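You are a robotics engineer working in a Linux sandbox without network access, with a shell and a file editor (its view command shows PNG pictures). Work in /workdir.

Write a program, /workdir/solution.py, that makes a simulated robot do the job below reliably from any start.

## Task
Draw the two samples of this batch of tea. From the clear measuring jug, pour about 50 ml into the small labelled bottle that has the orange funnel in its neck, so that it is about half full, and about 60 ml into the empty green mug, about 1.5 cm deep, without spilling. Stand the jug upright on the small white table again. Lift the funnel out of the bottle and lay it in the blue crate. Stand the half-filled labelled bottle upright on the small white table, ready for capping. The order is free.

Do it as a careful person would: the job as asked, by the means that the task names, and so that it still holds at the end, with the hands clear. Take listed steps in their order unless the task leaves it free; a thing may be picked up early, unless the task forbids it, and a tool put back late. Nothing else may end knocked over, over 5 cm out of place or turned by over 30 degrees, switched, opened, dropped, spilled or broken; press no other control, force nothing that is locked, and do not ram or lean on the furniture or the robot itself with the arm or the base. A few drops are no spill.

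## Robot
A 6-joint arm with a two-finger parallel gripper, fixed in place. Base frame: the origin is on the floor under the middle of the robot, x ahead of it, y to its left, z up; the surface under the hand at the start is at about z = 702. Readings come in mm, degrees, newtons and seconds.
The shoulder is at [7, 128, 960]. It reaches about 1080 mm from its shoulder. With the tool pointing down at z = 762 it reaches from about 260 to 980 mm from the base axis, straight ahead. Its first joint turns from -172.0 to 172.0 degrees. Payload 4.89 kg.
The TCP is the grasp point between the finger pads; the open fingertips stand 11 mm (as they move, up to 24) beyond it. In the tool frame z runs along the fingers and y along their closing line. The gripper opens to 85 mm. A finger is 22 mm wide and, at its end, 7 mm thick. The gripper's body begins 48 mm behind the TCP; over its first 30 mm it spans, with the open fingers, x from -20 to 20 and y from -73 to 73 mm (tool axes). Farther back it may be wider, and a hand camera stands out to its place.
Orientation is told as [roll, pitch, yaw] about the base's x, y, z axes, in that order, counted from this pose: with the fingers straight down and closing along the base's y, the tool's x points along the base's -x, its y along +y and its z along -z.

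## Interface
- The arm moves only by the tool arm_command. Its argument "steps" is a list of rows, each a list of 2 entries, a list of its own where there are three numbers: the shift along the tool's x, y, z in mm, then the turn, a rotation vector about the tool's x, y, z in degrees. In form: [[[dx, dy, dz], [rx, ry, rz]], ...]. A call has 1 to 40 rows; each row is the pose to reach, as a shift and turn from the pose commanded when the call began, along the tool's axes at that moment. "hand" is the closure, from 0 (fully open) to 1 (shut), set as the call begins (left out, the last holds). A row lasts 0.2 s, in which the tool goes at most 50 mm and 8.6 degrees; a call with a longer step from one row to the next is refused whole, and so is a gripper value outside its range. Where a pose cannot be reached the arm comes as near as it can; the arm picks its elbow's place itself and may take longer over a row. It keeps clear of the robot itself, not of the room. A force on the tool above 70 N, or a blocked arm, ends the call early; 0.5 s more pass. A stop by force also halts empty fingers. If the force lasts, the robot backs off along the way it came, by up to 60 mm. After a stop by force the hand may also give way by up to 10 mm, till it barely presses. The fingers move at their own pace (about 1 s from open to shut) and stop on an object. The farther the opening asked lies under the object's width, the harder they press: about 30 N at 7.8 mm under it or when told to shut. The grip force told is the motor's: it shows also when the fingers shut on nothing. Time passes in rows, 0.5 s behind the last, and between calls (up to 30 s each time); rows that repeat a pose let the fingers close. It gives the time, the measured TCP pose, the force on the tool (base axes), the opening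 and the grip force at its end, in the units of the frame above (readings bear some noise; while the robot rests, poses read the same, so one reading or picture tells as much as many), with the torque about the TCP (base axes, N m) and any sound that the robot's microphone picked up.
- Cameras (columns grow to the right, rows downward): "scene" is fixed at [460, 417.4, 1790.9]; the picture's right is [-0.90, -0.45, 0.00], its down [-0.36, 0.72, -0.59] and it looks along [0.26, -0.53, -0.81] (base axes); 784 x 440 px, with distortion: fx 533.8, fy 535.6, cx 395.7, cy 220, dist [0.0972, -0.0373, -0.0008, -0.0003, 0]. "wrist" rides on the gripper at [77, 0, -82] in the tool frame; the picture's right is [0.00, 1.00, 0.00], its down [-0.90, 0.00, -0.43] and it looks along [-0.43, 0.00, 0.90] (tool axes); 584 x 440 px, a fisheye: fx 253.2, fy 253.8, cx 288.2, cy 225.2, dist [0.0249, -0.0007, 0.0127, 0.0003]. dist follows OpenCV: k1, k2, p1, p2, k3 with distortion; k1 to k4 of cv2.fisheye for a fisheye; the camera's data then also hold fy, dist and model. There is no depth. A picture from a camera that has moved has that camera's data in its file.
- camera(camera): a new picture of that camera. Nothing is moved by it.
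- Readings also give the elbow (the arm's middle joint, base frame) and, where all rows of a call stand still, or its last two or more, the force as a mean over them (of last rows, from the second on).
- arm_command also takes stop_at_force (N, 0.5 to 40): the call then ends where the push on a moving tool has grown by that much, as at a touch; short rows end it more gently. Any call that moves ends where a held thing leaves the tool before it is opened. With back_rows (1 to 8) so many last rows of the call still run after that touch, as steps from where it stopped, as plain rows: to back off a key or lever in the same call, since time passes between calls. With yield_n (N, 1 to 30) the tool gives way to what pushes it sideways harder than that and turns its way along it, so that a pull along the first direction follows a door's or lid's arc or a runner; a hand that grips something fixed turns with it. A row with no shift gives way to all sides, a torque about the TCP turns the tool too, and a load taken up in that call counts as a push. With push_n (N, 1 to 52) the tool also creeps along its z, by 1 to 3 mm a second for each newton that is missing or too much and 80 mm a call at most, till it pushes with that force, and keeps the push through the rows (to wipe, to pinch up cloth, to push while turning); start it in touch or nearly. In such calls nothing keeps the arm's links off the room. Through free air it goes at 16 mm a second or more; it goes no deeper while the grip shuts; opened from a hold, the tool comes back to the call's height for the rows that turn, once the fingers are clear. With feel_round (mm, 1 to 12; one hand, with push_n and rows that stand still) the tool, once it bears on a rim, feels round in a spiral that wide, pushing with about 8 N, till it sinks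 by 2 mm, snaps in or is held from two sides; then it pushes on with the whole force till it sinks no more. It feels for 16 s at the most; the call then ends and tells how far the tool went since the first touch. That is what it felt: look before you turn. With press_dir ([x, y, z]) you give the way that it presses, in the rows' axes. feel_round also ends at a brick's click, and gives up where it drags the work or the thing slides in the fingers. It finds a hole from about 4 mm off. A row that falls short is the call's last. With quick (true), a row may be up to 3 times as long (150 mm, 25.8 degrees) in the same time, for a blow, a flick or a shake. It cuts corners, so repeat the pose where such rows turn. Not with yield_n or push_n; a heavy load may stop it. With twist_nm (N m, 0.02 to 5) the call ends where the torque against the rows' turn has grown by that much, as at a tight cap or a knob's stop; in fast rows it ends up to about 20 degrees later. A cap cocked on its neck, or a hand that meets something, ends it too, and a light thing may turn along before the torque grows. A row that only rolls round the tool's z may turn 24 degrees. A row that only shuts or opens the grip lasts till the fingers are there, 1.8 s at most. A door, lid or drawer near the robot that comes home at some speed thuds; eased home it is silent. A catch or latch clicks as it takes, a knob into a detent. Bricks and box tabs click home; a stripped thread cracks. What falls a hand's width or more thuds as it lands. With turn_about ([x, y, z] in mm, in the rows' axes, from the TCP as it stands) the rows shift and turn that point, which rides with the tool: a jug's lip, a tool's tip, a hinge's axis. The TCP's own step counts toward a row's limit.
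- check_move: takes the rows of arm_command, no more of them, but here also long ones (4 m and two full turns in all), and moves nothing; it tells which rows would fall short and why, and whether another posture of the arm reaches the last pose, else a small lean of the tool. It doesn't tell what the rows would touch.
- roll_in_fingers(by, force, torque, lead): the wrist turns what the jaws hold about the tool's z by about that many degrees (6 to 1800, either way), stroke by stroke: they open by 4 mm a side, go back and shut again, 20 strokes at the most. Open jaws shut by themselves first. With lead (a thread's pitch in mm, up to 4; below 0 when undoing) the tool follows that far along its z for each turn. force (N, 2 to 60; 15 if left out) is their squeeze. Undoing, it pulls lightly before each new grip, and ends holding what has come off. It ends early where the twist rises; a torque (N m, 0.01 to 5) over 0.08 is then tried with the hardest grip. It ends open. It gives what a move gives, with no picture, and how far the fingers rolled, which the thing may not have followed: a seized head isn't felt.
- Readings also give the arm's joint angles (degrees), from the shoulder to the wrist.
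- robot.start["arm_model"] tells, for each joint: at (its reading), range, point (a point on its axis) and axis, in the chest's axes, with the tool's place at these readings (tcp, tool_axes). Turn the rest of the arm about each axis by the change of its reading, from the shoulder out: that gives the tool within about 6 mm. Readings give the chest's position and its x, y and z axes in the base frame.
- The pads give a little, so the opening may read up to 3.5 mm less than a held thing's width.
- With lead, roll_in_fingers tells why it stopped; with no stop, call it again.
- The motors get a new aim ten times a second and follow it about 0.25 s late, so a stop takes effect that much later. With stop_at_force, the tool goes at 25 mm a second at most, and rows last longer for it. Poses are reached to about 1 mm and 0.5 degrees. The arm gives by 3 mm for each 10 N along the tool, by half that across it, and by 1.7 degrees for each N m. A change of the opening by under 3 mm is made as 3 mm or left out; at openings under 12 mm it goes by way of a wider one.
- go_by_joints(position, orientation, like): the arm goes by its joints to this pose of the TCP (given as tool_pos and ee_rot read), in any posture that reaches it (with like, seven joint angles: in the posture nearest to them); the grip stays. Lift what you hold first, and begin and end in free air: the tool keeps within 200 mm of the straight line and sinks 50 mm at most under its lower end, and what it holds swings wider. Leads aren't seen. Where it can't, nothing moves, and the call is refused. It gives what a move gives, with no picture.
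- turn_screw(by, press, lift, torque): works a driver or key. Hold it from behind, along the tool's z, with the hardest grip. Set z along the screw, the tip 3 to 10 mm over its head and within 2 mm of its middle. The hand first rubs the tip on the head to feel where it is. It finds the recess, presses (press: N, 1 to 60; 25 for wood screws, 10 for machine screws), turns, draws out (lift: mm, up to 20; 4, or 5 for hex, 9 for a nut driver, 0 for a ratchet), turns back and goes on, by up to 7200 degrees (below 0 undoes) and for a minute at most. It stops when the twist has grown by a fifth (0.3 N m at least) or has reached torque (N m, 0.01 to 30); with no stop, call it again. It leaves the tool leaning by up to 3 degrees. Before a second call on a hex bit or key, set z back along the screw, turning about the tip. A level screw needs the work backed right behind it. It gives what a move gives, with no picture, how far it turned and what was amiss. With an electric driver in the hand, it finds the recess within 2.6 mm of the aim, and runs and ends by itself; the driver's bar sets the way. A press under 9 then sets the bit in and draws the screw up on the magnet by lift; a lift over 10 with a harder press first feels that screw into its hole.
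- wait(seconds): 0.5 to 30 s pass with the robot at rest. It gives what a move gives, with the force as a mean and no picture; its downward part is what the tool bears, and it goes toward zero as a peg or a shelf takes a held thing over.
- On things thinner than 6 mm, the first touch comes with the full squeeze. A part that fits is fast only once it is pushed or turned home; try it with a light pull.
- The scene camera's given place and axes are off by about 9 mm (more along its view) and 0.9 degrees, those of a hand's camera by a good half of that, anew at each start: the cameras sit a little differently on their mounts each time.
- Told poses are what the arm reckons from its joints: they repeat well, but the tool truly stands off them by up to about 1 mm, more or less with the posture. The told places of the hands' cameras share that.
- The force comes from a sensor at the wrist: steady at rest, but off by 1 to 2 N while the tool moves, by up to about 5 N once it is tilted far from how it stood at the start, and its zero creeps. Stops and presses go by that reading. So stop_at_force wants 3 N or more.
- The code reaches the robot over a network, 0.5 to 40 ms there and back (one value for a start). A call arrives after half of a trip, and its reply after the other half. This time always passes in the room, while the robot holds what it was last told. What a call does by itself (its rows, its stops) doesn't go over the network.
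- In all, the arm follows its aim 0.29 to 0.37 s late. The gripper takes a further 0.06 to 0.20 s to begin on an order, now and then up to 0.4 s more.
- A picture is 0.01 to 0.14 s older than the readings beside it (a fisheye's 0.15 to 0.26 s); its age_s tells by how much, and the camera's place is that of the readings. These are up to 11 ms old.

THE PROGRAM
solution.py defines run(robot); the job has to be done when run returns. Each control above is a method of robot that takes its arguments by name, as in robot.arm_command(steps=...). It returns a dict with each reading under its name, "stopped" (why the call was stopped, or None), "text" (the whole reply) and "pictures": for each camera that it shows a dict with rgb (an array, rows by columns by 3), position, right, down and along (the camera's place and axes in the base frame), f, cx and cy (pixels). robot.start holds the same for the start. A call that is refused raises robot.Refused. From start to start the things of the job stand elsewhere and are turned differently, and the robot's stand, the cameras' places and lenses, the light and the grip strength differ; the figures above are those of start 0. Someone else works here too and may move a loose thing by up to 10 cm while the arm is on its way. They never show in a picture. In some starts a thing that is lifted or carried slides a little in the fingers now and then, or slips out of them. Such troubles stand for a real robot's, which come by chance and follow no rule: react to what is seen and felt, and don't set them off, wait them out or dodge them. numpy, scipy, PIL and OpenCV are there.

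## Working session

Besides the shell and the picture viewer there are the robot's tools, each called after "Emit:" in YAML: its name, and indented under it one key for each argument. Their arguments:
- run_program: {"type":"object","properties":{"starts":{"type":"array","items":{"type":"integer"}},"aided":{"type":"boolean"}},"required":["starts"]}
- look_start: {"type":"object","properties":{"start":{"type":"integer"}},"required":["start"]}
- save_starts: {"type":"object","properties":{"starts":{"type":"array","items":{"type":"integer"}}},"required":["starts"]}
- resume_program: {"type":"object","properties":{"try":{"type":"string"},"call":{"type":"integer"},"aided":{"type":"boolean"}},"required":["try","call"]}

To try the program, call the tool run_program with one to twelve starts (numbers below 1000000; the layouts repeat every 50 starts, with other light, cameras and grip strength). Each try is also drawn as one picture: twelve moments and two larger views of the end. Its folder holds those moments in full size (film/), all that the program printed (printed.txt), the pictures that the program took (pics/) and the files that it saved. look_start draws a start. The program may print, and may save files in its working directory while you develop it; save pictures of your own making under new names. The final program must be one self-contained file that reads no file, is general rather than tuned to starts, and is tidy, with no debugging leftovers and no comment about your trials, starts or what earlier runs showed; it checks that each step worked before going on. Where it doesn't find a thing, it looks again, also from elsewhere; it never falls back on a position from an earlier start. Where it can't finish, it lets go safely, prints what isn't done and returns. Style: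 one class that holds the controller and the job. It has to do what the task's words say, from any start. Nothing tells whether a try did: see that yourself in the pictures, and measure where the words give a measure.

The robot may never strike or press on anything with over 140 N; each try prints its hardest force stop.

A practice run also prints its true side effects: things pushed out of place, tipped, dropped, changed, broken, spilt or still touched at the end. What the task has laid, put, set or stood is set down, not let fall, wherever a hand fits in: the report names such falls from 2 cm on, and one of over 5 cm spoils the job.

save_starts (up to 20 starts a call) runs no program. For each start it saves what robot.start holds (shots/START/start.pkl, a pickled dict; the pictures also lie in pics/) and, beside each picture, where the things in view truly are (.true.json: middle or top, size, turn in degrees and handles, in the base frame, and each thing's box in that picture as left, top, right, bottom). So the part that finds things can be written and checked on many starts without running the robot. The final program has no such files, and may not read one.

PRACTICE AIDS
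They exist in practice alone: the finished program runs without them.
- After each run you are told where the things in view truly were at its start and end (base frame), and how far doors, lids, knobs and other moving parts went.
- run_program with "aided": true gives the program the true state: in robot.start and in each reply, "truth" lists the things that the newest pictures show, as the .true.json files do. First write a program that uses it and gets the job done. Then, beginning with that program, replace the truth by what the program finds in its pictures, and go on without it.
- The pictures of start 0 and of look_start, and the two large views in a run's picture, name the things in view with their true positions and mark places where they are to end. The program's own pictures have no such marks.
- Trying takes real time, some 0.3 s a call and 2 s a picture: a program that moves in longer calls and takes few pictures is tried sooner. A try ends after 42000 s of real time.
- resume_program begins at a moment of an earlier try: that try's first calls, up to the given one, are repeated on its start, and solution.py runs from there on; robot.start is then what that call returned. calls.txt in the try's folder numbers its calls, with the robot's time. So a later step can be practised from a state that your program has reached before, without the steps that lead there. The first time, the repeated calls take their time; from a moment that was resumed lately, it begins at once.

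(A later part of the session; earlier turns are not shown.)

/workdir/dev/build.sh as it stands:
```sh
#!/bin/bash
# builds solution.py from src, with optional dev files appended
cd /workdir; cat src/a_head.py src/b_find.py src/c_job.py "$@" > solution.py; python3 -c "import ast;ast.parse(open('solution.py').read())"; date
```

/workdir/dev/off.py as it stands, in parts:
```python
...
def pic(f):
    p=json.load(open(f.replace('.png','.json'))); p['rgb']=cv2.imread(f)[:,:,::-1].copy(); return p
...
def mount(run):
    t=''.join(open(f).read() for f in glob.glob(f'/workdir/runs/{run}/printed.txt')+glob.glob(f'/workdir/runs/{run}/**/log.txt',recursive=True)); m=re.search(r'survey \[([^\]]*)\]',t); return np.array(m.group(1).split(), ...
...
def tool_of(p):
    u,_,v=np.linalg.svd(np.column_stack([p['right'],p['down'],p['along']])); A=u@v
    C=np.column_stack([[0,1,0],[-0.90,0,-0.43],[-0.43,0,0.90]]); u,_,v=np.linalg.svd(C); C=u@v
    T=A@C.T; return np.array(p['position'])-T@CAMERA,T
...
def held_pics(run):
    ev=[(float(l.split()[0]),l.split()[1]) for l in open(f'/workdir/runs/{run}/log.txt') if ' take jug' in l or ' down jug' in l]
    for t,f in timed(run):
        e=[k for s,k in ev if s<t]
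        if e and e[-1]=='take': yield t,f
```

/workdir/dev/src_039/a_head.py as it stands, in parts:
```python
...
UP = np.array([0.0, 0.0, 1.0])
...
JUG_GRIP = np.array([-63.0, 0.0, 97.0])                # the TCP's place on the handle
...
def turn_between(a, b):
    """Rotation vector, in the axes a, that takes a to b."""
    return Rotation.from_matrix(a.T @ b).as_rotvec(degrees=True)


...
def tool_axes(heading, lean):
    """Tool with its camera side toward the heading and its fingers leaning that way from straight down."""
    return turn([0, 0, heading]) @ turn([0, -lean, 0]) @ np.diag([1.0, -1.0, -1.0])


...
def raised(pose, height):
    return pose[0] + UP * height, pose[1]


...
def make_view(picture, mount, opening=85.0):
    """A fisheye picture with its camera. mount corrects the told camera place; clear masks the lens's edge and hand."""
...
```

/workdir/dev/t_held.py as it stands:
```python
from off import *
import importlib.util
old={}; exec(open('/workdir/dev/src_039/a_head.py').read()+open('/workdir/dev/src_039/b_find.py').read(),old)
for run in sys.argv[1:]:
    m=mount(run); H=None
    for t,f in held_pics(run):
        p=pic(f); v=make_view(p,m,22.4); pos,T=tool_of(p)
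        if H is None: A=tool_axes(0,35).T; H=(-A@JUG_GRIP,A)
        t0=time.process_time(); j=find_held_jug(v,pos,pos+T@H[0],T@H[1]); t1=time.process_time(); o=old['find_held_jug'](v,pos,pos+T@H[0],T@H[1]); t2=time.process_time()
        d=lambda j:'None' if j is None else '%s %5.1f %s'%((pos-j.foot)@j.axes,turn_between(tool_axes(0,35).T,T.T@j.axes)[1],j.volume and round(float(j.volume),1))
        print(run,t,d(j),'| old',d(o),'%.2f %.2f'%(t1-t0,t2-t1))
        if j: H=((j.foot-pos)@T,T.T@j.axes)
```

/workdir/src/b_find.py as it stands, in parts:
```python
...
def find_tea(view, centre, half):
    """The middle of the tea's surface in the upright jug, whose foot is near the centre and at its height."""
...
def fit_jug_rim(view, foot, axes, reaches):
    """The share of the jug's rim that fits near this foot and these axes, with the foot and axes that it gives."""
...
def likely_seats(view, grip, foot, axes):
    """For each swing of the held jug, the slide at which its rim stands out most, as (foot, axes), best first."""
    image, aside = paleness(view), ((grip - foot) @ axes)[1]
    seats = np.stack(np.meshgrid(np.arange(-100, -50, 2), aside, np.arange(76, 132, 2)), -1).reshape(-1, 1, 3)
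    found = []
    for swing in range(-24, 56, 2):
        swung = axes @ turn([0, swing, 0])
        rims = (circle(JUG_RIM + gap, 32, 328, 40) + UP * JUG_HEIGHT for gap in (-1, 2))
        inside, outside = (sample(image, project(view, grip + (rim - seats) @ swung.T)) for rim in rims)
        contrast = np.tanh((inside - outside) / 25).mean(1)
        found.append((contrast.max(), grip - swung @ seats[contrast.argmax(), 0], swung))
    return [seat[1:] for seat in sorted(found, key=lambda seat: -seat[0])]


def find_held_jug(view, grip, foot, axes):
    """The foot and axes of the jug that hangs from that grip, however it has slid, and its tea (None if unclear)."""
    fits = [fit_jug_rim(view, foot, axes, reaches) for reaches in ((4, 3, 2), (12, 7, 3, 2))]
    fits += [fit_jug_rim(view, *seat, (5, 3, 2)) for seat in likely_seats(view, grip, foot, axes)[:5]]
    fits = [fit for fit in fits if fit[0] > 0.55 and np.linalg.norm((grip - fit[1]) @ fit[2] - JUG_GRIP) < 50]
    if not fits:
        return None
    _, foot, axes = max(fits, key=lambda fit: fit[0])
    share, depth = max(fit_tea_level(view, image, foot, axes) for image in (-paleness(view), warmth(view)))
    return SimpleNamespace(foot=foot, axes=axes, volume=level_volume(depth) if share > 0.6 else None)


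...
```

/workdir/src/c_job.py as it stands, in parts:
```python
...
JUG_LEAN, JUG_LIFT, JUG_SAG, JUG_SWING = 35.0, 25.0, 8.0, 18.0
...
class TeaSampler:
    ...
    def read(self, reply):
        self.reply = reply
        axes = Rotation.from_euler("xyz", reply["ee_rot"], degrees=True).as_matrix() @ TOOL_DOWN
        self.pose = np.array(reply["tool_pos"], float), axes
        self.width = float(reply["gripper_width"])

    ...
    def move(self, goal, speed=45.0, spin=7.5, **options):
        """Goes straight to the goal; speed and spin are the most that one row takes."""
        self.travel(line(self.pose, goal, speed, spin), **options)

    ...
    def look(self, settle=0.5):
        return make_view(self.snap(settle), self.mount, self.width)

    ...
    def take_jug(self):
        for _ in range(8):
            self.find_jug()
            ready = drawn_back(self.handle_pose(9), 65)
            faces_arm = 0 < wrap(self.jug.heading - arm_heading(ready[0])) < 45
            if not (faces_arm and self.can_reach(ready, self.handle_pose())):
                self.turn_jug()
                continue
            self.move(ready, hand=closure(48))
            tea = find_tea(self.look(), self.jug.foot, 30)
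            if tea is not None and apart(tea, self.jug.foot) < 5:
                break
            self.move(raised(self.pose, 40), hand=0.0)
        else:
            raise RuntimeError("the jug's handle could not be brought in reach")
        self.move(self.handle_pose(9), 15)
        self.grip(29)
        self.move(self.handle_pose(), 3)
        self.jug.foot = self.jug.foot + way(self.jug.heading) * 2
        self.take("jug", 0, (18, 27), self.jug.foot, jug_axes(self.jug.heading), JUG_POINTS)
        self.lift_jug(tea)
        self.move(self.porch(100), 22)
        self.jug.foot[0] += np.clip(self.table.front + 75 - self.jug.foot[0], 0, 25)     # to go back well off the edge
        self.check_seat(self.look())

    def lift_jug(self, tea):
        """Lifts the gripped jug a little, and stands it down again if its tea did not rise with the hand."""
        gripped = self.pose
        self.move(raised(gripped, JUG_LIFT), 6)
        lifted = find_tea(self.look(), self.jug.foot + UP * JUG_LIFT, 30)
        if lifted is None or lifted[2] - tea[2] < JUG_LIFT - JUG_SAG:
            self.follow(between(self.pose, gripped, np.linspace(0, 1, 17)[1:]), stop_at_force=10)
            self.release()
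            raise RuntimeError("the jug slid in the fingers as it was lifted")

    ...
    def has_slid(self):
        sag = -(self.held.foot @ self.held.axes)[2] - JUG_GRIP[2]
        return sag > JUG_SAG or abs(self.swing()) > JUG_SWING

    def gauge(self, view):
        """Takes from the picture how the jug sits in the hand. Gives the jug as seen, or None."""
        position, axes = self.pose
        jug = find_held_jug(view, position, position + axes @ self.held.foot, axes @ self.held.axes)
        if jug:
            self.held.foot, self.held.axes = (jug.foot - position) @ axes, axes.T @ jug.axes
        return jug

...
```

View /tmp/a.png

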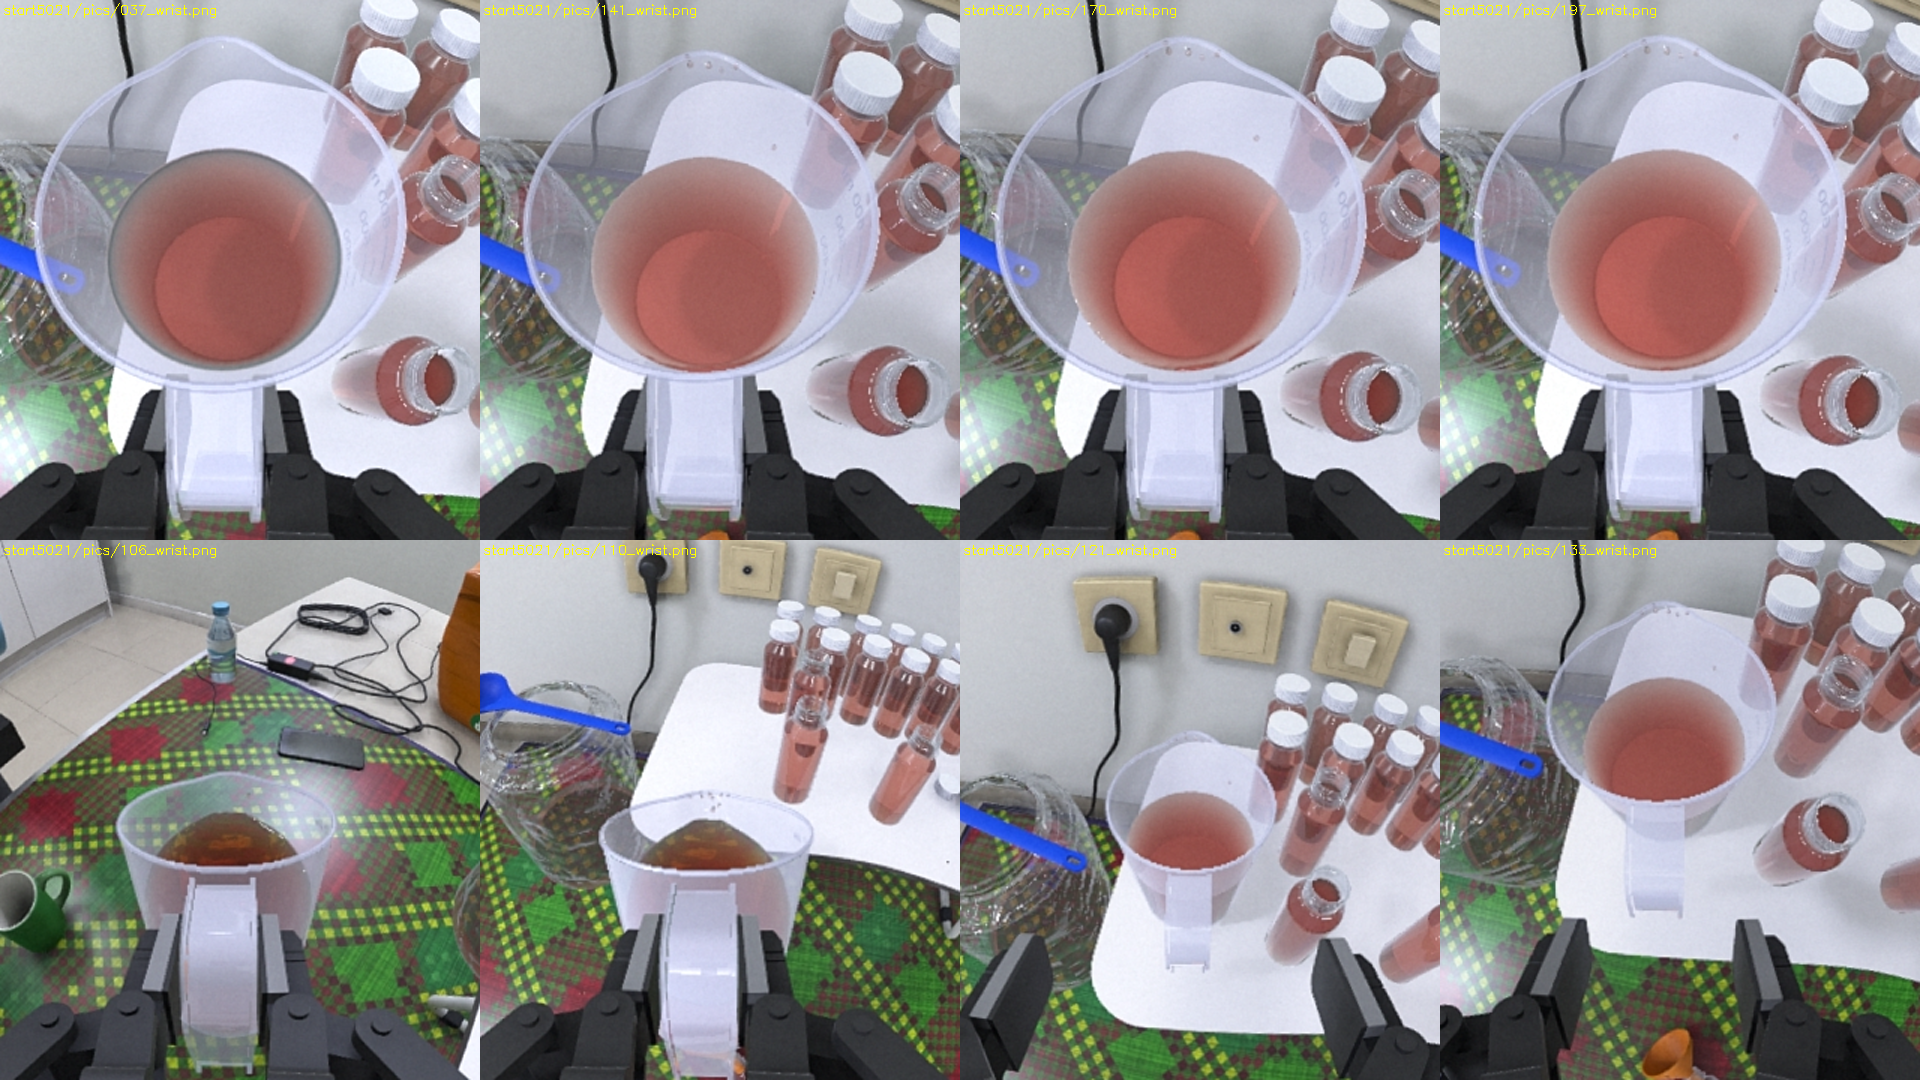

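```bash
cd /workdir/dev; python3 - <<'E'
from off import *
for run,mr,ns in (('041_start5021','039_start5021',['141','170','197']),('039_start5021',None,['037']),('039_start5025',None,None),('039_start1276',None,None),('039_start1072',None,None)):
    m=mount(mr or run)
    fs=[f'/workdir/runs/{run}/pics/{n}_wrist.png' for n in ns] if ns else [next(held_pics(run))[1]]
    for f in fs:
        p=pic(f); v=make_view(p,m,22.4); pos,T=tool_of(p); axes=T@tool_axes(0,35).T; foot=pos-axes@JUG_GRIP
        fits=[fit_jug_rim(v, foot, axes, r) for r in ((4, 3, 2), (12, 7, 3, 2))]+[fit_jug_rim(v,*s,(5,3,2)) for s in likely_seats(v,pos,foot,axes)[:5]]
        print(run,f[-13:],' '.join('%.2f z%.0f s%.0f |'%(s,((pos-fo)@a)[2],turn_between(axes,a)[1]) for s,fo,a in fits))
        # from wrong beliefs, to see what else could win
        far=[fit_jug_rim(v,*s,(5,3,2)) for s in likely_seats(v,pos,foot,axes)[5:]]
        far=[(s,((pos-fo)@a)[2],turn_between(axes,a)[1]) for s,fo,a in far]
        print('    best wrong',max([x for x in far if abs(x[1]-96)>6 or abs(x[2])>8]))
E
```

```text
041_start5021 141_wrist.png 0.46 z100 s-0 | 0.74 z95 s4 | 0.73 z95 s4 | 0.74 z95 s4 | 0.73 z95 s4 | 0.74 z95 s4 | 0.74 z95 s4 |
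    best wrong (0.4, np.float64(87.43467199599756), np.float64(11.982075776881343))
041_start5021 170_wrist.png 0.80 z94 s1 | 0.80 z94 s1 | 0.80 z94 s1 | 0.81 z94 s1 | 0.62 z96 s-0 | 0.65 z95 s-0 | 0.81 z94 s1 |
    best wrong (0.425, np.float64(139.50590853601798), np.float64(-43.0253070814484))
041_start5021 197_wrist.png 0.82 z94 s1 | 0.81 z94 s1 | 0.83 z94 s1 | 0.82 z94 s1 | 0.82 z94 s1 | 0.62 z95 s-0 | 0.82 z94 s1 |
    best wrong (0.5583333333333333, np.float64(141.65816448346902), np.float64(-46.06896473702626))
039_start5021 037_wrist.png 0.78 z94 s1 | 0.78 z94 s1 | 0.78 z94 s1 | 0.78 z94 s1 | 0.78 z94 s1 | 0.78 z94 s1 | 0.61 z95 s-0 |
    best wrong (0.39166666666666666, np.float64(97.43000397267608), np.float64(26.28829861007148))
039_start5025 079_wrist.png 0.68 z95 s1 | 0.69 z95 s1 | 0.70 z95 s1 | 0.69 z95 s1 | 0.69 z95 s1 | 0.69 z95 s1 | 0.68 z95 s1 |
    best wrong (0.625, np.float64(145.33080835075924), np.float64(-48.895091758435434))
039_start1276 041_wrist.png 0.82 z94 s1 | 0.82 z94 s1 | 0.82 z94 s1 | 0.82 z94 s1 | 0.82 z94 s1 | 0.82 z94 s1 | 0.82 z94 s1 |
    best wrong (0.43333333333333335, np.float64(82.80624756400954), np.float64(13.24748044255521))
039_start1072 037_wrist.png 0.63 z96 s1 | 0.62 z95 s1 | 0.61 z95 s1 | 0.62 z95 s1 | 0.62 z95 s1 | 0.63 z95 s1 | 0.63 z96 s1 |
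    best wrong (0.31666666666666665, np.float64(98.85126054443772), np.float64(48.723085212004875))
```

```bash
cd /workdir && python3 - <<'E'
p='src/b_find.py'; s=open(p).read()
def rep(a,b):
    global s
    assert s.count(a)==1,(a,s.count(a)); s=s.replace(a,b)
rep('''    fits = [fit for fit in fits if fit[0] > 0.55 and np.linalg.norm((grip - fit[1]) @ fit[2] - JUG_GRIP) < 50]
''','''    fits = [fit for fit in fits if fit[0] > 0.55 and np.linalg.norm((grip - fit[1]) @ fit[2] - JUG_GRIP) < 50
            and turn_between(axes, fit[2])[1] > -26]                  # a circle looks the same tipped far backward
''')
rep('range(-24, 56, 2)','range(-20, 56, 2)')
open(p,'w').write(s)
p='src/c_job.py'; s=open(p).read()
rep('self.lift_jug(tea)','self.lift_jug()')
rep('''    def lift_jug(self, tea):
        """Lifts the gripped jug a little, and stands it down again if its tea did not rise with the hand."""
        gripped = self.pose
        self.move(raised(gripped, JUG_LIFT), 6)
        lifted = find_tea(self.look(), self.jug.foot + UP * JUG_LIFT, 30)
        if lifted is None or lifted[2] - tea[2] < JUG_LIFT - JUG_SAG:
''','''    def lift_jug(self):
        """Lifts the gripped jug a little, and stands it down again if it has not come along with the hand."""
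        gripped = self.pose
        self.move(raised(gripped, JUG_LIFT), 6)
        self.gauge(self.look())
        if self.has_slid():
''')
open(p,'w').write(s)
E
dev/build.sh dev/dbg.py dev/x_res5021.py
```

```text
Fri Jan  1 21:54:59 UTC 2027
```

Emit:
resume_program:
  try: "039_start5021"
  call: 34

```text
start 5021: the program ran to its end; ended at 272 s after 130 calls; force stops 0; side effects: none; picture: runs/042_start5021/film.png
truly, at the start (base frame, mm): measuring jug middle [957.0, 131.0, 1009.0], turned 10.0 degrees; labelled sample bottle middle [620.0, -50.0, 756.0], turned -90.0 degrees; tasting mug middle [452.0, -37.0, 749.0], turned 84.0 degrees; white lap table top [1015.0, -50.0, 949.0], turned -90.0 degrees; small orange funnel middle [620.0, -50.0, 815.0], turned -90.0 degrees; crate top [462.0, -313.0, 714.0], turned -19.0 degrees
truly, at the end (base frame, mm): measuring jug middle [961.0, 131.0, 1009.0], turned 10.0 degrees; labelled sample bottle middle [916.0, -241.0, 1003.0], turned -137.0 degrees; tasting mug middle [452.0, -37.0, 749.0], turned 84.0 degrees; white lap table top [1015.0, -50.0, 949.0], turned -90.0 degrees; small orange funnel middle [427.0, -340.0, 735.0], turned -47.0 degrees; crate top [462.0, -313.0, 714.0], turned -19.0 degrees; white screw cap middle [977.0, -209.0, 956.0], turned -30.0 degrees; white screw cap middle [977.0, -170.0, 956.0], turned 120.0 degrees; open tea bottle middle [940.0, -55.0, 1003.0], turned 50.0 degrees; white screw cap middle [992.0, -136.0, 956.0], turned -90.0 degrees; white screw cap middle [1075.0, -157.0, 1053.0], turned 145.0 degrees; white screw cap middle [1088.0, -210.0, 1053.0], turned -168.0 degrees; white screw cap middle [1074.0, -112.0, 1053.0],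 turned 98.0 degrees; small tea bottle middle [1075.0, -157.0, 1003.0], turned 145.0 degrees; open tea bottle middle [942.0, 45.0, 1003.0], turned -20.0 degrees; small tea bottle middle [1088.0, -210.0, 1003.0], turned -168.0 degrees
truly, parts that move: right table leg turns from 0 (shut) to 99 (open) degrees: -0 at the start, -0 to -0 on the way, -0 at the end
Poured 61 ml into the mug.
Poured 53 ml into the funnel.
[]
```

```bash
cd /workdir; cat runs/042_start5021/log.txt | cut -c1-200
```

```text
46.3   held [ 18.8  -1.4 -23.7] [-0.9 -1.1  0. ] 369.2
46.3 recover [ 693.7   82.8 1072.3] 22.8 None
61.2 down jug [893.6 118.5] 2.6 w 22.8
68.6   tea put_jug_back [ 974.5  131.7 1027.3]
73.5   tea find_jug [ 974.8  131.7 1027.8]
76.0   tea find_jug [ 974.6  131.7 1027.5]
76.0 jug [974.6 131.7 949. ] 10.5
78.8   tea take_jug [ 974.4  131.8 1027.2]
86.6 take jug 22.4 27.4
102.1   look ['funnel', 'mug', 'tea']
102.1 sight mug 368.7 [450.8 -57.3] [621.2 -51.9]
114.3   rim mug [0.1 1.8] 95
123.7 pour mug True head 137.0 amount 62.0 lag 0.0
128.5   look ['mug', 'tea']
128.5 sight mug 307.6 [450.3 -56. ] [621.2 -51.9]
133.2   look ['funnel', 'mug', 'tea']
133.2 sight funnel 306.5 [450.5 -56. ] [621.2 -50.5]
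144.5   rim funnel [-0.6 -1.4] 97
154.2 pour funnel True head 56.2 amount 52.0 lag 0.3
158.8   held [ 2.5  0.3 -4.6] [ 0.2  3.6 -0. ] 253.0
158.8   look ['funnel', 'tea']
158.8 sight funnel 253.0 [450.5 -56. ] [623.  -52.5]
165.8   held [ 3.2 -0.3 -7.1] [-0.3  4.4 -0. ] 253.8
176.5 down jug [910.4 121. ] 2.3 w 22.4
184.6   tea put_jug_back [ 976.3  132.6 1006. ]
195.9   rim funnel [2.7 0.6] 98
199.9 take funnel 72.0 11.6
202.6   lay 60.0 13.7
209.5   crate [ 460. -315.] 162.0
209.5   lay 60.0 13.7
217.2 down funnel [ 454.1 -322.6] 0.4 w 70.8
225.1   loose [ 439.1 -330.3] 216 85.9
236.8   bottle sight_bottle [620.4 -52.3 702. ]
240.6   bottle take_bottle [620.4 -51.8 702. ]
246.2 take bottle 37.2 16.0
262.4 down bottle [ 914.7 -240.7] 0.1 w 37.2
270.1   stands True
```

```bash
cd /workdir; dev/build.sh dev/dbg.py; tail -3 solution.py | cut -c1-100
```

```text
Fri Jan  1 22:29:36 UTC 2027
    if not s.held: s.go(camera_pose((450, -100, 1420), 20, 15)); s.look()
_wrap('run', _fin)
_wrapf('find_tea', lambda r, c, *a: note('  tea', inspect.stack()[2].function, r))
```

Emit:
run_program:
  starts: [6000,6103,6205,6308,6412,6517,6619,6722,6824,6929,7033,7138]

```text
start 6000: the program ran to its end; ended at 240 s after 140 calls; force stops 0; side effects: none; picture: runs/043_start6000/film.png
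truly, at the start (base frame, mm): measuring jug middle [907.0, 81.0, 1009.0], turned 10.0 degrees; labelled sample bottle middle [570.0, -100.0, 756.0], turned -90.0 degrees; tasting mug middle [439.0, 35.0, 749.0], turned 146.0 degrees; white lap table top [965.0, -100.0, 949.0], turned -90.0 degrees; small orange funnel middle [570.0, -100.0, 815.0], turned -90.0 degrees; crate top [503.0, -442.0, 714.0], turned 62.0 degrees; open tea bottle middle [890.0, -105.0, 1003.0], turned 50.0 degrees; open tea bottle middle [892.0, -5.0, 1003.0], turned -20.0 degrees
truly, at the end (base frame, mm): measuring jug middle [909.0, 82.0, 1009.0], turned 10.0 degrees; labelled sample bottle middle [863.0, -279.0, 1003.0], turned -131.0 degrees; tasting mug middle [439.0, 35.0, 749.0], turned 146.0 degrees; white lap table top [965.0, -100.0, 949.0], turned -90.0 degrees; small orange funnel middle [475.0, -406.0, 735.0], turned -142.0 degrees; crate top [503.0, -442.0, 714.0], turned 62.0 degrees
truly, parts that move: left table leg turns from 0 (shut) to 99 (open) degrees: -0 at the start, -0 to -0 on the way, -0 at the end; right table leg turns from 0 (shut) to 99 (open) degrees: -0 at the start, -0 to -0 on the way, -0 at the end
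Poured 64 ml into the mug.
Poured 53 ml into the funnel.
The job is done.

start 6103: the program ran to its end; ended at 239 s after 144 calls; force stops 0; side effects: none; picture: runs/043_start6103/film.png
truly, at the start (base frame, mm): measuring jug middle [907.0, 81.0, 1009.0], turned 10.0 degrees; labelled sample bottle middle [570.0, -100.0, 756.0], turned -90.0 degrees; tasting mug middle [534.0, 55.0, 749.0], turned -72.0 degrees; white lap table top [965.0, -100.0, 949.0], turned -90.0 degrees; small orange funnel middle [570.0, -100.0, 815.0], turned -90.0 degrees; crate top [304.0, -443.0, 714.0], turned 102.0 degrees
truly, at the end (base frame, mm): measuring jug middle [907.0, 76.0, 1009.0], turned 15.0 degrees; labelled sample bottle middle [864.0, -287.0, 1003.0], turned -133.0 degrees; tasting mug middle [534.0, 55.0, 749.0], turned -72.0 degrees; white lap table top [965.0, -100.0, 949.0], turned -90.0 degrees; small orange funnel middle [273.0, -476.0, 735.0], turned -39.0 degrees; crate top [304.0, -443.0, 714.0], turned 102.0 degrees
truly, parts that move: right table leg turns from 0 (shut) to 99 (open) degrees: -0 at the start, -0 to -0 on the way, -0 at the end
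Poured 63 ml into the mug.
Poured 53 ml into the funnel.
The job is done.

start 6205: the program ran to its end; ended at 309 s after 186 calls; force stops 0; side effects: none; picture: runs/043_start6205/film.png
truly, at the start (base frame, mm): measuring jug middle [879.0, 186.0, 1009.0], turned 180.0 degrees; labelled sample bottle middle [570.0, 0.0, 756.0], turned -90.0 degrees; tasting mug middle [406.0, 217.0, 749.0], turned -74.0 degrees; white lap table top [965.0, 0.0, 949.0], turned -90.0 degrees; small orange funnel middle [570.0, 0.0, 815.0], turned -90.0 degrees; crate top [584.0, -262.0, 714.0], turned 19.0 degrees; open tea bottle middle [890.0, -5.0, 1003.0], turned 50.0 degrees
truly, at the end (base frame, mm): measuring jug middle [868.0, 179.0, 1009.0], turned 21.0 degrees; labelled sample bottle middle [869.0, -191.0, 1003.0], turned -148.0 degrees; tasting mug middle [406.0, 217.0, 749.0], turned -74.0 degrees; white lap table top [965.0, 0.0, 949.0], turned -90.0 degrees; small orange funnel middle [551.0, -233.0, 735.0], turned -122.0 degrees; crate top [584.0, -262.0, 714.0], turned 19.0 degrees
truly, parts that move: left table leg turns from 0 (shut) to 99 (open) degrees: -0 at the start, -0 to -0 on the way, -0 at the end; right table leg turns from 0 (shut) to 99 (open) degrees: -0 at the start, -0 to -0 on the way, -0 at the end
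Poured 63 ml into the mug.
Poured 56 ml into the funnel.
The job is done.

start 6308: the program ran to its end; ended at 289 s after 177 calls; force stops 0; side effects: none; picture: runs/043_start6308/film.png
truly, at the start (base frame, mm): measuring jug middle [957.0, 81.0, 1009.0], turned 10.0 degrees; labelled sample bottle middle [620.0, -100.0, 756.0], turned -90.0 degrees; tasting mug middle [727.0, 108.0, 749.0], turned -169.0 degrees; white lap table top [1015.0, -100.0, 949.0], turned -90.0 degrees; small orange funnel middle [620.0, -100.0, 815.0], turned -90.0 degrees; crate top [358.0, -302.0, 714.0], turned -53.0 degrees
truly, at the end (base frame, mm): measuring jug middle [967.0, 83.0, 1009.0], turned 11.0 degrees; labelled sample bottle middle [915.0, -275.0, 1003.0], turned -137.0 degrees; tasting mug middle [727.0, 108.0, 749.0], turned -169.0 degrees; white lap table top [1015.0, -100.0, 949.0], turned -90.0 degrees; small orange funnel middle [340.0, -334.0, 735.0], turned -12.0 degrees; crate top [358.0, -302.0, 714.0], turned -53.0 degrees
truly, parts that move: left table leg turns from 0 (shut) to 99 (open) degrees: -0 at the start, -0 to -0 on the way, -0 at the end; phone side button slides from 0 (shut) to 1 (open) mm: -0 at the start, -0 to -0 on the way, -0 at the end; right table leg turns from 0 (shut) to 99 (open) degrees: -0 at the start, -0 to -0 on the way, -0 at the end
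Trouble: the jug has slid in the fingers.
Poured 64 ml into the mug.
Poured 56 ml into the funnel.
The job is done.

start 6412: the program ran to its end; ended at 227 s after 138 calls; force stops 0; side effects: none; picture: runs/043_start6412/film.png
truly, at the start (base frame, mm): measuring jug middle [907.0, 181.0, 1009.0], turned 10.0 degrees; labelled sample bottle middle [570.0, 0.0, 756.0], turned -90.0 degrees; tasting mug middle [612.0, 223.0, 749.0], turned 107.0 degrees; white lap table top [965.0, 0.0, 949.0], turned -90.0 degrees; small orange funnel middle [570.0, 0.0, 815.0], turned -90.0 degrees; crate top [442.0, -379.0, 714.0], turned -22.0 degrees; open tea bottle middle [890.0, -5.0, 1003.0], turned 50.0 degrees; open tea bottle middle [892.0, 95.0, 1003.0], turned -20.0 degrees
truly, at the end (base frame, mm): measuring jug middle [909.0, 181.0, 1009.0], turned 9.0 degrees; labelled sample bottle middle [864.0, -191.0, 1003.0], turned -138.0 degrees; tasting mug middle [612.0, 223.0, 749.0], turned 107.0 degrees; white lap table top [965.0, 0.0, 949.0], turned -90.0 degrees; small orange funnel middle [410.0, -409.0, 735.0], turned -44.0 degrees; crate top [442.0, -379.0, 714.0], turned -22.0 degrees
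truly, parts that move: phone side button slides from 0 (shut) to 1 (open) mm: -0 at the start, -0 to -0 on the way, -0 at the end; left table leg turns from 0 (shut) to 99 (open) degrees: -0 at the start, -0 to -0 on the way, -0 at the end
Poured 62 ml into the mug.
Poured 54 ml into the funnel.
The job is done.

start 6517: the program ran to its end; ended at 326 s after 205 calls; force stops 0; side effects: none; picture: runs/043_start6517/film.png
truly, at the start (base frame, mm): measuring jug middle [874.0, 146.0, 1009.0], turned 179.0 degrees; labelled sample bottle middle [570.0, -50.0, 756.0], turned -90.0 degrees; tasting mug middle [342.0, -18.0, 749.0], turned -108.0 degrees; white lap table top [965.0, -50.0, 949.0], turned -90.0 degrees; small orange funnel middle [570.0, -50.0, 815.0], turned -90.0 degrees; crate top [515.0, -359.0, 714.0], turned 7.0 degrees
truly, at the end (base frame, mm): measuring jug middle [867.0, 138.0, 1009.0], turned 20.0 degrees; labelled sample bottle middle [868.0, -238.0, 1003.0], turned -126.0 degrees; tasting mug middle [342.0, -18.0, 749.0], turned -108.0 degrees; white lap table top [965.0, -50.0, 949.0], turned -90.0 degrees; small orange funnel middle [487.0, -327.0, 735.0], turned -140.0 degrees
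truly, parts that move: right table leg turns from 0 (shut) to 99 (open) degrees: -0 at the start, -0 to -0 on the way, -0 at the end; left table leg turns from 0 (shut) to 99 (open) degrees: -0 at the start, -0 to -0 on the way, -0 at the end
Trouble: the jug slid in the fingers as it was lifted.
Poured 59 ml into the mug.
Poured 55 ml into the funnel.
The job is done.

start 6619: the program ran to its end; ended at 236 s after 139 calls; force stops 0; side effects: none; picture: runs/043_start6619/film.png
truly, at the start (base frame, mm): measuring jug middle [907.0, 131.0, 1009.0], turned 10.0 degrees; labelled sample bottle middle [570.0, -50.0, 756.0], turned -90.0 degrees; tasting mug middle [327.0, 112.0, 749.0], turned -50.0 degrees; white lap table top [965.0, -50.0, 949.0], turned -90.0 degrees; small orange funnel middle [570.0, -50.0, 815.0], turned -90.0 degrees; crate top [362.0, -390.0, 714.0], turned -74.0 degrees
truly, at the end (base frame, mm): measuring jug middle [908.0, 131.0, 1009.0], turned 10.0 degrees; labelled sample bottle middle [864.0, -239.0, 1003.0], turned -136.0 degrees; tasting mug middle [327.0, 112.0, 749.0], turned -50.0 degrees; white lap table top [965.0, -50.0, 949.0], turned -90.0 degrees; small orange funnel middle [332.0, -421.0, 735.0], turned -34.0 degrees; crate top [362.0, -390.0, 714.0], turned -74.0 degrees
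truly, parts that move: right table leg turns from 0 (shut) to 99 (open) degrees: -0 at the start, -0 to -0 on the way, -0 at the end
Poured 61 ml into the mug.
Poured 54 ml into the funnel.
The job is done.

start 6722: the program ran to its end; ended at 245 s after 149 calls; force stops 0; side effects: none; picture: runs/043_start6722/film.png
truly, at the start (base frame, mm): measuring jug middle [957.0, 131.0, 1009.0], turned 10.0 degrees; labelled sample bottle middle [620.0, -50.0, 756.0], turned -90.0 degrees; tasting mug middle [417.0, 71.0, 749.0], turned -64.0 degrees; small orange funnel middle [620.0, -50.0, 815.0], turned -90.0 degrees; crate top [413.0, -244.0, 714.0], turned -73.0 degrees
truly, at the end (base frame, mm): measuring jug middle [956.0, 127.0, 1009.0], turned 13.0 degrees; labelled sample bottle middle [917.0, -235.0, 1003.0], turned -135.0 degrees; tasting mug middle [417.0, 71.0, 749.0], turned -64.0 degrees; small orange funnel middle [383.0, -274.0, 735.0], turned -30.0 degrees; crate top [413.0, -244.0, 714.0], turned -73.0 degrees
truly, parts that move: right table leg turns from 0 (shut) to 99 (open) degrees: -0 at the start, -0 to -0 on the way, -0 at the end
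Poured 63 ml into the mug.
Poured 52 ml into the funnel.
The job is done.

start 6824: the program ran to its end; ended at 291 s after 186 calls; force stops 0; side effects: none; picture: runs/043_start6824/film.png
truly, at the start (base frame, mm): measuring jug middle [907.0, 131.0, 1009.0], turned 10.0 degrees; labelled sample bottle middle [570.0, -50.0, 756.0], turned -90.0 degrees; tasting mug middle [616.0, 79.0, 749.0], turned 134.0 degrees; white lap table top [965.0, -50.0, 949.0], turned -90.0 degrees; small orange funnel middle [570.0, -50.0, 815.0], turned -90.0 degrees; crate top [403.0, -271.0, 714.0], turned -62.0 degrees
truly, at the end (base frame, mm): measuring jug middle [912.0, 129.0, 1009.0], turned 12.0 degrees; labelled sample bottle middle [865.0, -239.0, 1003.0], turned -136.0 degrees; tasting mug middle [616.0, 79.0, 749.0], turned 134.0 degrees; white lap table top [965.0, -50.0, 949.0], turned -90.0 degrees; small orange funnel middle [372.0, -303.0, 735.0], turned -21.0 degrees; crate top [403.0, -271.0, 714.0], turned -62.0 degrees
truly, parts that move: right table leg turns from 0 (shut) to 99 (open) degrees: -0 at the start, -0 to -0 on the way, -0 at the end
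Poured 91 ml into the mug.
Trouble: the jug has slid in the fingers.
Poured 50 ml into the funnel.
The job is done.

start 6929: the program ran to its end; ended at 252 s after 152 calls; force stops 0; side effects: none; picture: runs/043_start6929/film.png
truly, at the start (base frame, mm): measuring jug middle [907.0, 81.0, 1009.0], turned 10.0 degrees; labelled sample bottle middle [570.0, -100.0, 756.0], turned -90.0 degrees; tasting mug middle [347.0, 8.0, 749.0], turned -174.0 degrees; white lap table top [965.0, -100.0, 949.0], turned -90.0 degrees; small orange funnel middle [570.0, -100.0, 815.0], turned -90.0 degrees; crate top [317.0, -290.0, 714.0], turned -149.0 degrees; open tea bottle middle [892.0, -5.0, 1003.0], turned -20.0 degrees
truly, at the end (base frame, mm): measuring jug middle [907.0, 78.0, 1009.0], turned 14.0 degrees; labelled sample bottle middle [863.0, -280.0, 1003.0], turned -132.0 degrees; tasting mug middle [347.0, 8.0, 749.0], turned -174.0 degrees; small orange funnel middle [284.0, -259.0, 735.0], turned -108.0 degrees; crate top [317.0, -290.0, 714.0], turned -149.0 degrees
truly, parts that move: phone side button slides from 0 (shut) to 1 (open) mm: -0 at the start, -0 to -0 on the way, -0 at the end; right table leg turns from 0 (shut) to 99 (open) degrees: -0 at the start, -0 to -0 on the way, -0 at the end; left table leg turns from 0 (shut) to 99 (open) degrees: -0 at the start, -0 to -0 on the way, -0 at the end
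Poured 62 ml into the mug.
Poured 54 ml into the funnel.
The job is done.

start 7033: the program ran to its end; ended at 228 s after 134 calls; force stops 0; side effects: none; picture: runs/043_start7033/film.png
truly, at the start (base frame, mm): measuring jug middle [907.0, 131.0, 1009.0], turned 10.0 degrees; labelled sample bottle middle [570.0, -50.0, 756.0], turned -90.0 degrees; tasting mug middle [282.0, 93.0, 749.0], turned 159.0 degrees; white lap table top [965.0, -50.0, 949.0], turned -90.0 degrees; small orange funnel middle [570.0, -50.0, 815.0], turned -90.0 degrees; crate top [365.0, -384.0, 714.0], turned -96.0 degrees
truly, at the end (base frame, mm): measuring jug middle [909.0, 131.0, 1009.0], turned 10.0 degrees; labelled sample bottle middle [863.0, -231.0, 1003.0], turned -135.0 degrees; tasting mug middle [282.0, 93.0, 749.0], turned 159.0 degrees; white lap table top [965.0, -50.0, 949.0], turned -90.0 degrees; small orange funnel middle [331.0, -358.0, 735.0], turned -117.0 degrees; crate top [365.0, -384.0, 714.0], turned -96.0 degrees
truly, parts that move: left stock cupboard door turns from 0 (shut) to 108 (open) degrees: 0 at the start, 0 to 0 on the way, 0 at the end; left table leg turns from 0 (shut) to 99 (open) degrees: -0 at the start, -0 to -0 on the way, -0 at the end; right table leg turns from 0 (shut) to 99 (open) degrees: -0 at the start, -0 to -0 on the way, -0 at the end
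Poured 61 ml into the mug.
Poured 55 ml into the funnel.
The job is done.

start 7138: the program ran to its end; ended at 229 s after 138 calls; force stops 0; side effects: none; picture: runs/043_start7138/film.png
truly, at the start (base frame, mm): measuring jug middle [907.0, 131.0, 1009.0], turned 10.0 degrees; labelled sample bottle middle [570.0, -50.0, 756.0], turned -90.0 degrees; tasting mug middle [703.0, 144.0, 749.0], turned 112.0 degrees; white lap table top [965.0, -50.0, 949.0], turned -90.0 degrees; small orange funnel middle [570.0, -50.0, 815.0], turned -90.0 degrees; crate top [528.0, -395.0, 714.0], turned -112.0 degrees; open tea bottle middle [890.0, -55.0, 1003.0], turned 50.0 degrees
truly, at the end (base frame, mm): measuring jug middle [909.0, 132.0, 1009.0], turned 9.0 degrees; labelled sample bottle middle [864.0, -237.0, 1003.0], turned -136.0 degrees; tasting mug middle [703.0, 144.0, 749.0], turned 112.0 degrees; white lap table top [965.0, -50.0, 949.0], turned -90.0 degrees; small orange funnel middle [493.0, -365.0, 735.0], turned -130.0 degrees; crate top [528.0, -395.0, 714.0], turned -112.0 degrees
truly, parts that move: left table leg turns from 0 (shut) to 99 (open) degrees: -0 at the start, -0 to -0 on the way, -0 at the end; right table leg turns from 0 (shut) to 99 (open) degrees: -0 at the start, -0 to -0 on the way, -0 at the end
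Poured 60 ml into the mug.
Poured 55 ml into the funnel.
The job is done.
```

```bash
cd /workdir; cat runs/043_start6824/log.txt | cut -c1-160; for s in 6308 6517; do echo == $s; grep -v "tea \|lay\|crate\|bottle\|loose" runs/043_start$s/log.txt | cut -c1-140; done
```

```text
13.1 survey [ 3.   2.2  4.7  0.2 -0.2 -0.4] 702.1 [629.   66.4] [571.2 -49.7] [ 405. -270.] 117.0
23.5   tea find_jug [ 923.1  133.1 1027.3]
26.0   tea find_jug [ 922.9  133.1 1026.9]
26.0 jug [922.9 133.1 949.1] 10.0
28.8   tea take_jug [ 922.8  133.1 1026.6]
36.9 take jug 22.4 22.0
44.9   held [ 1.7 -0.5 -6.1] [ 0.4  3.1 -0. ] 372.2
50.5   look ['mug', 'tea']
55.9   look ['funnel', 'tea']
55.9 sight mug 369.5 [629.3  65.2] [571.6 -50.2]
66.9   held [ 0.9 -0.7 -6.6] [-0.2  4.  -0. ] 354.6
66.9   rim mug [0.4 1. ] 96
76.4 pour mug True head 118.1 amount 62.0 lag 0.0
81.0   held [ 4.1  0.7 -5.9] [-0.3  3.4  0. ] 278.0
81.0   look ['mug', 'tea']
81.0 sight mug 278.0 [629.1  67.4] [571.6 -50.2]
85.6   look ['funnel', 'mug', 'tea']
85.6 sight funnel 278.8 [629.6  68.3] [571.5 -48.8]
96.0   rim funnel [-0.2 -1.7] 100
105.9 pour funnel True head 74.6 amount 52.0 lag -6.0
110.5   held [  1.6   0.2 -11.4] [ 0.1  9.4 -0. ] None
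110.5 recover [408.6 -80.2 984.7] 22.4 None
128.8 down jug [857.7 121.9] 1.9 w 22.4
136.4   tea put_jug_back None
139.8   tea find_jug [ 926.5  131.3 1001.3]
142.3   tea find_jug [ 926.1  131.2 1001.3]
142.3 jug [926.1 131.2 949.1] 12.7
147.5   tea find_jug [ 926.3  131.5 1001.6]
149.9   tea find_jug [ 926.2  131.1 1001.3]
149.9 jug [926.2 131.1 949.1] 12.8
152.6   tea take_jug [ 925.7  131.2 1001.3]
160.8 take jug 22.4 21.6
174.2   look ['funnel', 'tea']
179.0   look ['mug', 'tea']
179.0 sight funnel 229.0 [630.1  66.4] [572.6 -48.5]
193.4 down jug [864.2 118.1] 1.8 w 22.4
200.5   tea put_jug_back [ 928.8  132.1 1001.4]
211.9   rim funnel [1.4 0.7] 100
215.8 take funnel 72.3 8.8
218.4   lay 120.2 11.6
225.9   crate [ 400. -270.] 117.0
225.9   lay 120.2 11.6
233.4 down funnel [ 389.  -274.2] 1.3 w 72.3
240.9   loose [ 379.1 -288.9] 246 89.0
253.2   bottle sight_bottle [571.5 -50.7 702.1]
256.7   bottle take_bottle [571.  -50.7 702.1]
261.8 take bottle 37.6 19.9
277.9 down bottle [ 865.  -238.3] -0.1 w 37.6
285.6   stands True
== 6308
13.5 survey [ 3.3  0.7 -8.1 -0.1 -0.1  0.1] 702.0 [745.7 113.3] [621.  -99.1] [ 365. -295.] 126.0
26.9 jug [973.   83.6 949. ] 10.0
37.9 take jug 22.4 32.6
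46.2   held [  8.9   0.5 -57.2] [ 0.5 30.2 -0.1] 354.1
46.2 recover [ 694.4   35.6 1068.4] 22.8 None
49.9   held [ 1.1 -0.1 -8.1] [-0.1  7.8  0. ] 373.2
53.4   held [ 0.1 -0.  -3. ] [-0.   2.7 -0. ] 372.9
62.7 down jug [941.   78.6] 2.4 w 22.8
71.3   off [ 1.8 -0.1 -3.8] 1.5 None ['move', 'release', 'put_jug_back']
81.6 jug [979.9  85.4 949. ] 10.5
89.4 jug [980.   85.3 949. ] 10.7
100.1 take jug 22.4 32.1
108.3   held [-0.8 -0.2  0.1] [ 0.3 -1.3 -0. ] 370.8
114.3   look ['mug', 'tea']
120.7   look ['funnel', 'tea']
120.7 sight mug 368.2 [746.8 112.1] [621.6 -99.5]
129.2   rim mug [-1.2 -0. ] 94
138.8 pour mug True head 43.3 amount 62.0 lag 0.0
143.6   held [ 1.4 -0.1 -4.3] [-0.2  2.4  0. ] 304.5
143.6   look ['mug', 'tea']
143.6 sight mug 304.5 [746.8 112.6] [621.6 -99.5]
150.4   look ['funnel', 'mug', 'tea']
150.4 sight funnel 306.0 [746.9 113.9] [621.6 -99.5]
160.1   rim funnel [-0.7 -0.7] 100
169.7 pour funnel True head 31.5 amount 52.0 lag -0.7
174.4   look ['funnel', 'tea']
174.4 sight funnel 250.5 [746.9 113.9] [624.6 -99.3]
188.6 down jug [916.9  73.8] 1.4 w 22.8
207.5   rim funnel [2.  0.6] 97
211.6 take funnel 72.3 13.6
229.6 down funnel [ 350.2 -301.8] 2.2 w 71.6
282.6   stands True
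== 6517
14.0 survey [-1.1  0.7 10.  -0.1 -0.4 -0.1] 702.0 [346.3  -0.8] [569.6 -50. ] [ 515. -350.] 6.0
27.2 jug [856.3 146.2 949. ] 179.9
55.1 jug [854. 145. 949.] 274.6
83.8 jug [851.5 143.2 949. ] 19.5
94.3 take jug 22.4 37.3
97.5   held [  1.1   0.  -11.9] [-1.5  2.5  0. ] 368.2
107.2 recover [ 751.   107.6 1122.4] 85.1 None
117.1 jug [852.6 143.7 949. ] 19.5
127.9 take jug 22.4 38.1
131.2   held [ 0.1 -0.5 -2.4] [ 0.1  3.1 -0. ] 372.4
135.5   held [ 1.6 -0.2 -3.3] [ 0.1  1.9 -0. ] 372.1
142.4   held [ 2.7 -0.2 -6.4] [-0.1  4.6  0. ] 369.1
142.4   look ['tea']
147.2   held [ 1.   0.2 -2.7] [0.  2.3 0. ] 368.6
147.2   look ['funnel', 'tea']
153.4   held [ 2.4 -0.1 -4.8] [ 0.4  3.8 -0. ] 369.9
153.4   look ['mug', 'tea']
153.4 sight mug 369.9 [345.9  -0.9] [568.3 -50.8]
162.1   held [-0.6  0.8 -0.2] [-0.3  0.  -0. ] None
162.1   rim mug [ 0.9 -0.4] 94
171.6 pour mug True head 77.1 amount 62.0 lag 0.0
176.5   look ['mug', 'tea']
176.5 sight mug 311.0 [345.8  -1.2] [568.3 -50.8]
181.5   look ['funnel', 'tea']
187.3   look ['mug', 'tea']
187.3 sight funnel 311.5 [346.   -1.2] [569.4 -50.3]
199.1   rim funnel [0.3 0.2] 100
208.7 pour funnel True head 34.3 amount 52.0 lag 1.2
213.5   held [ 5.4 -0.4 -3.9] [0.1 0.4 0. ] 256.0
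213.5   look ['funnel', 'tea']
213.5 sight funnel 256.0 [346.   -1.2] [569.4 -51.6]
227.6 down jug [811.3 120. ] 2.9 w 22.4
239.9 jug [880.3 144.3 949. ] 19.6
250.6   rim funnel [ 2.5 -0.1] 100
254.5 take funnel 72.3 10.6
270.4 down funnel [ 505.7 -355.1] 2.1 w 71.7
320.2   stands True
```

```bash
cd /workdir/dev; python3 t_held.py 043_start6824 | cut -d'|' -f1; grep -n "" ../runs/043_start6824/calls.txt | sed -n 36,70p | cut -d: -f2
```

```text
043_start6824 40.2 [-64.9   0.8  95.2]   0.8 373.0 
043_start6824 45.0 [-65.8   0.8  97.7]   4.0 372.2 
043_start6824 50.5 [-65.8   0.8  97.6]   4.0 370.5 
043_start6824 56.0 [-65.9   0.8  97.7]   4.0 369.5 
043_start6824 66.9 [-66.7   0.8  99.2]   7.8 354.6 
043_start6824 81.0 [-69.9   0.6 101.2]  11.3 278.0 
043_start6824 85.6 [-69.8   0.6 100.8]  11.5 278.8 
043_start6824 96.0 [-69.8   0.8 101.4]  11.2 260.5 
043_start6824 110.5 [-68.8   0.8 101.4]  20.6 None 
043_start6824 113.2 [-68.9   0.9 101.5]  20.6 230.5 
043_start6824 119.5 [-68.4   0.8 100.8]  21.2 233.4 
043_start6824 164.1 [-64.7   0.7  94.6]   0.7 237.0 
043_start6824 168.9 [-64.7   0.7  96.1]  -0.5 230.7 
043_start6824 174.2 [-64.8   0.8  96.2]  -0.5 229.1 
043_start6824 179.0 [-64.8   0.8  96.2]  -0.5 229.0 
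043_start6824 183.8 [-64.7   0.8  96.1]  -0.5 230.8 
36 48.7 s arm_command
37 50.5 s wait
38 50.5 s camera
39 51.2 s check_move
40 54.2 s arm_command
41 55.9 s wait
42 56.0 s camera
43 56.7 s check_move
44 56.7 s check_move
45 56.8 s check_move
46 56.8 s check_move
47 62.2 s arm_command
48 65.7 s arm_command
49 66.9 s wait
50 66.9 s camera
51 71.3 s arm_command
52 72.8 s wait
53 76.4 s arm_command
54 76.5 s check_move
55 79.3 s arm_command
56 81.0 s wait
57 81.0 s camera
58 81.7 s check_move
59 83.9 s arm_command
60 85.6 s wait
61 85.6 s camera
62 86.3 s check_move
63 90.8 s arm_command
64 94.8 s arm_command
65 96.0 s wait
66 96.0 s camera
67 100.2 s arm_command
68 101.7 s wait
69 105.9 s arm_command
70 106.0 s check_move
```

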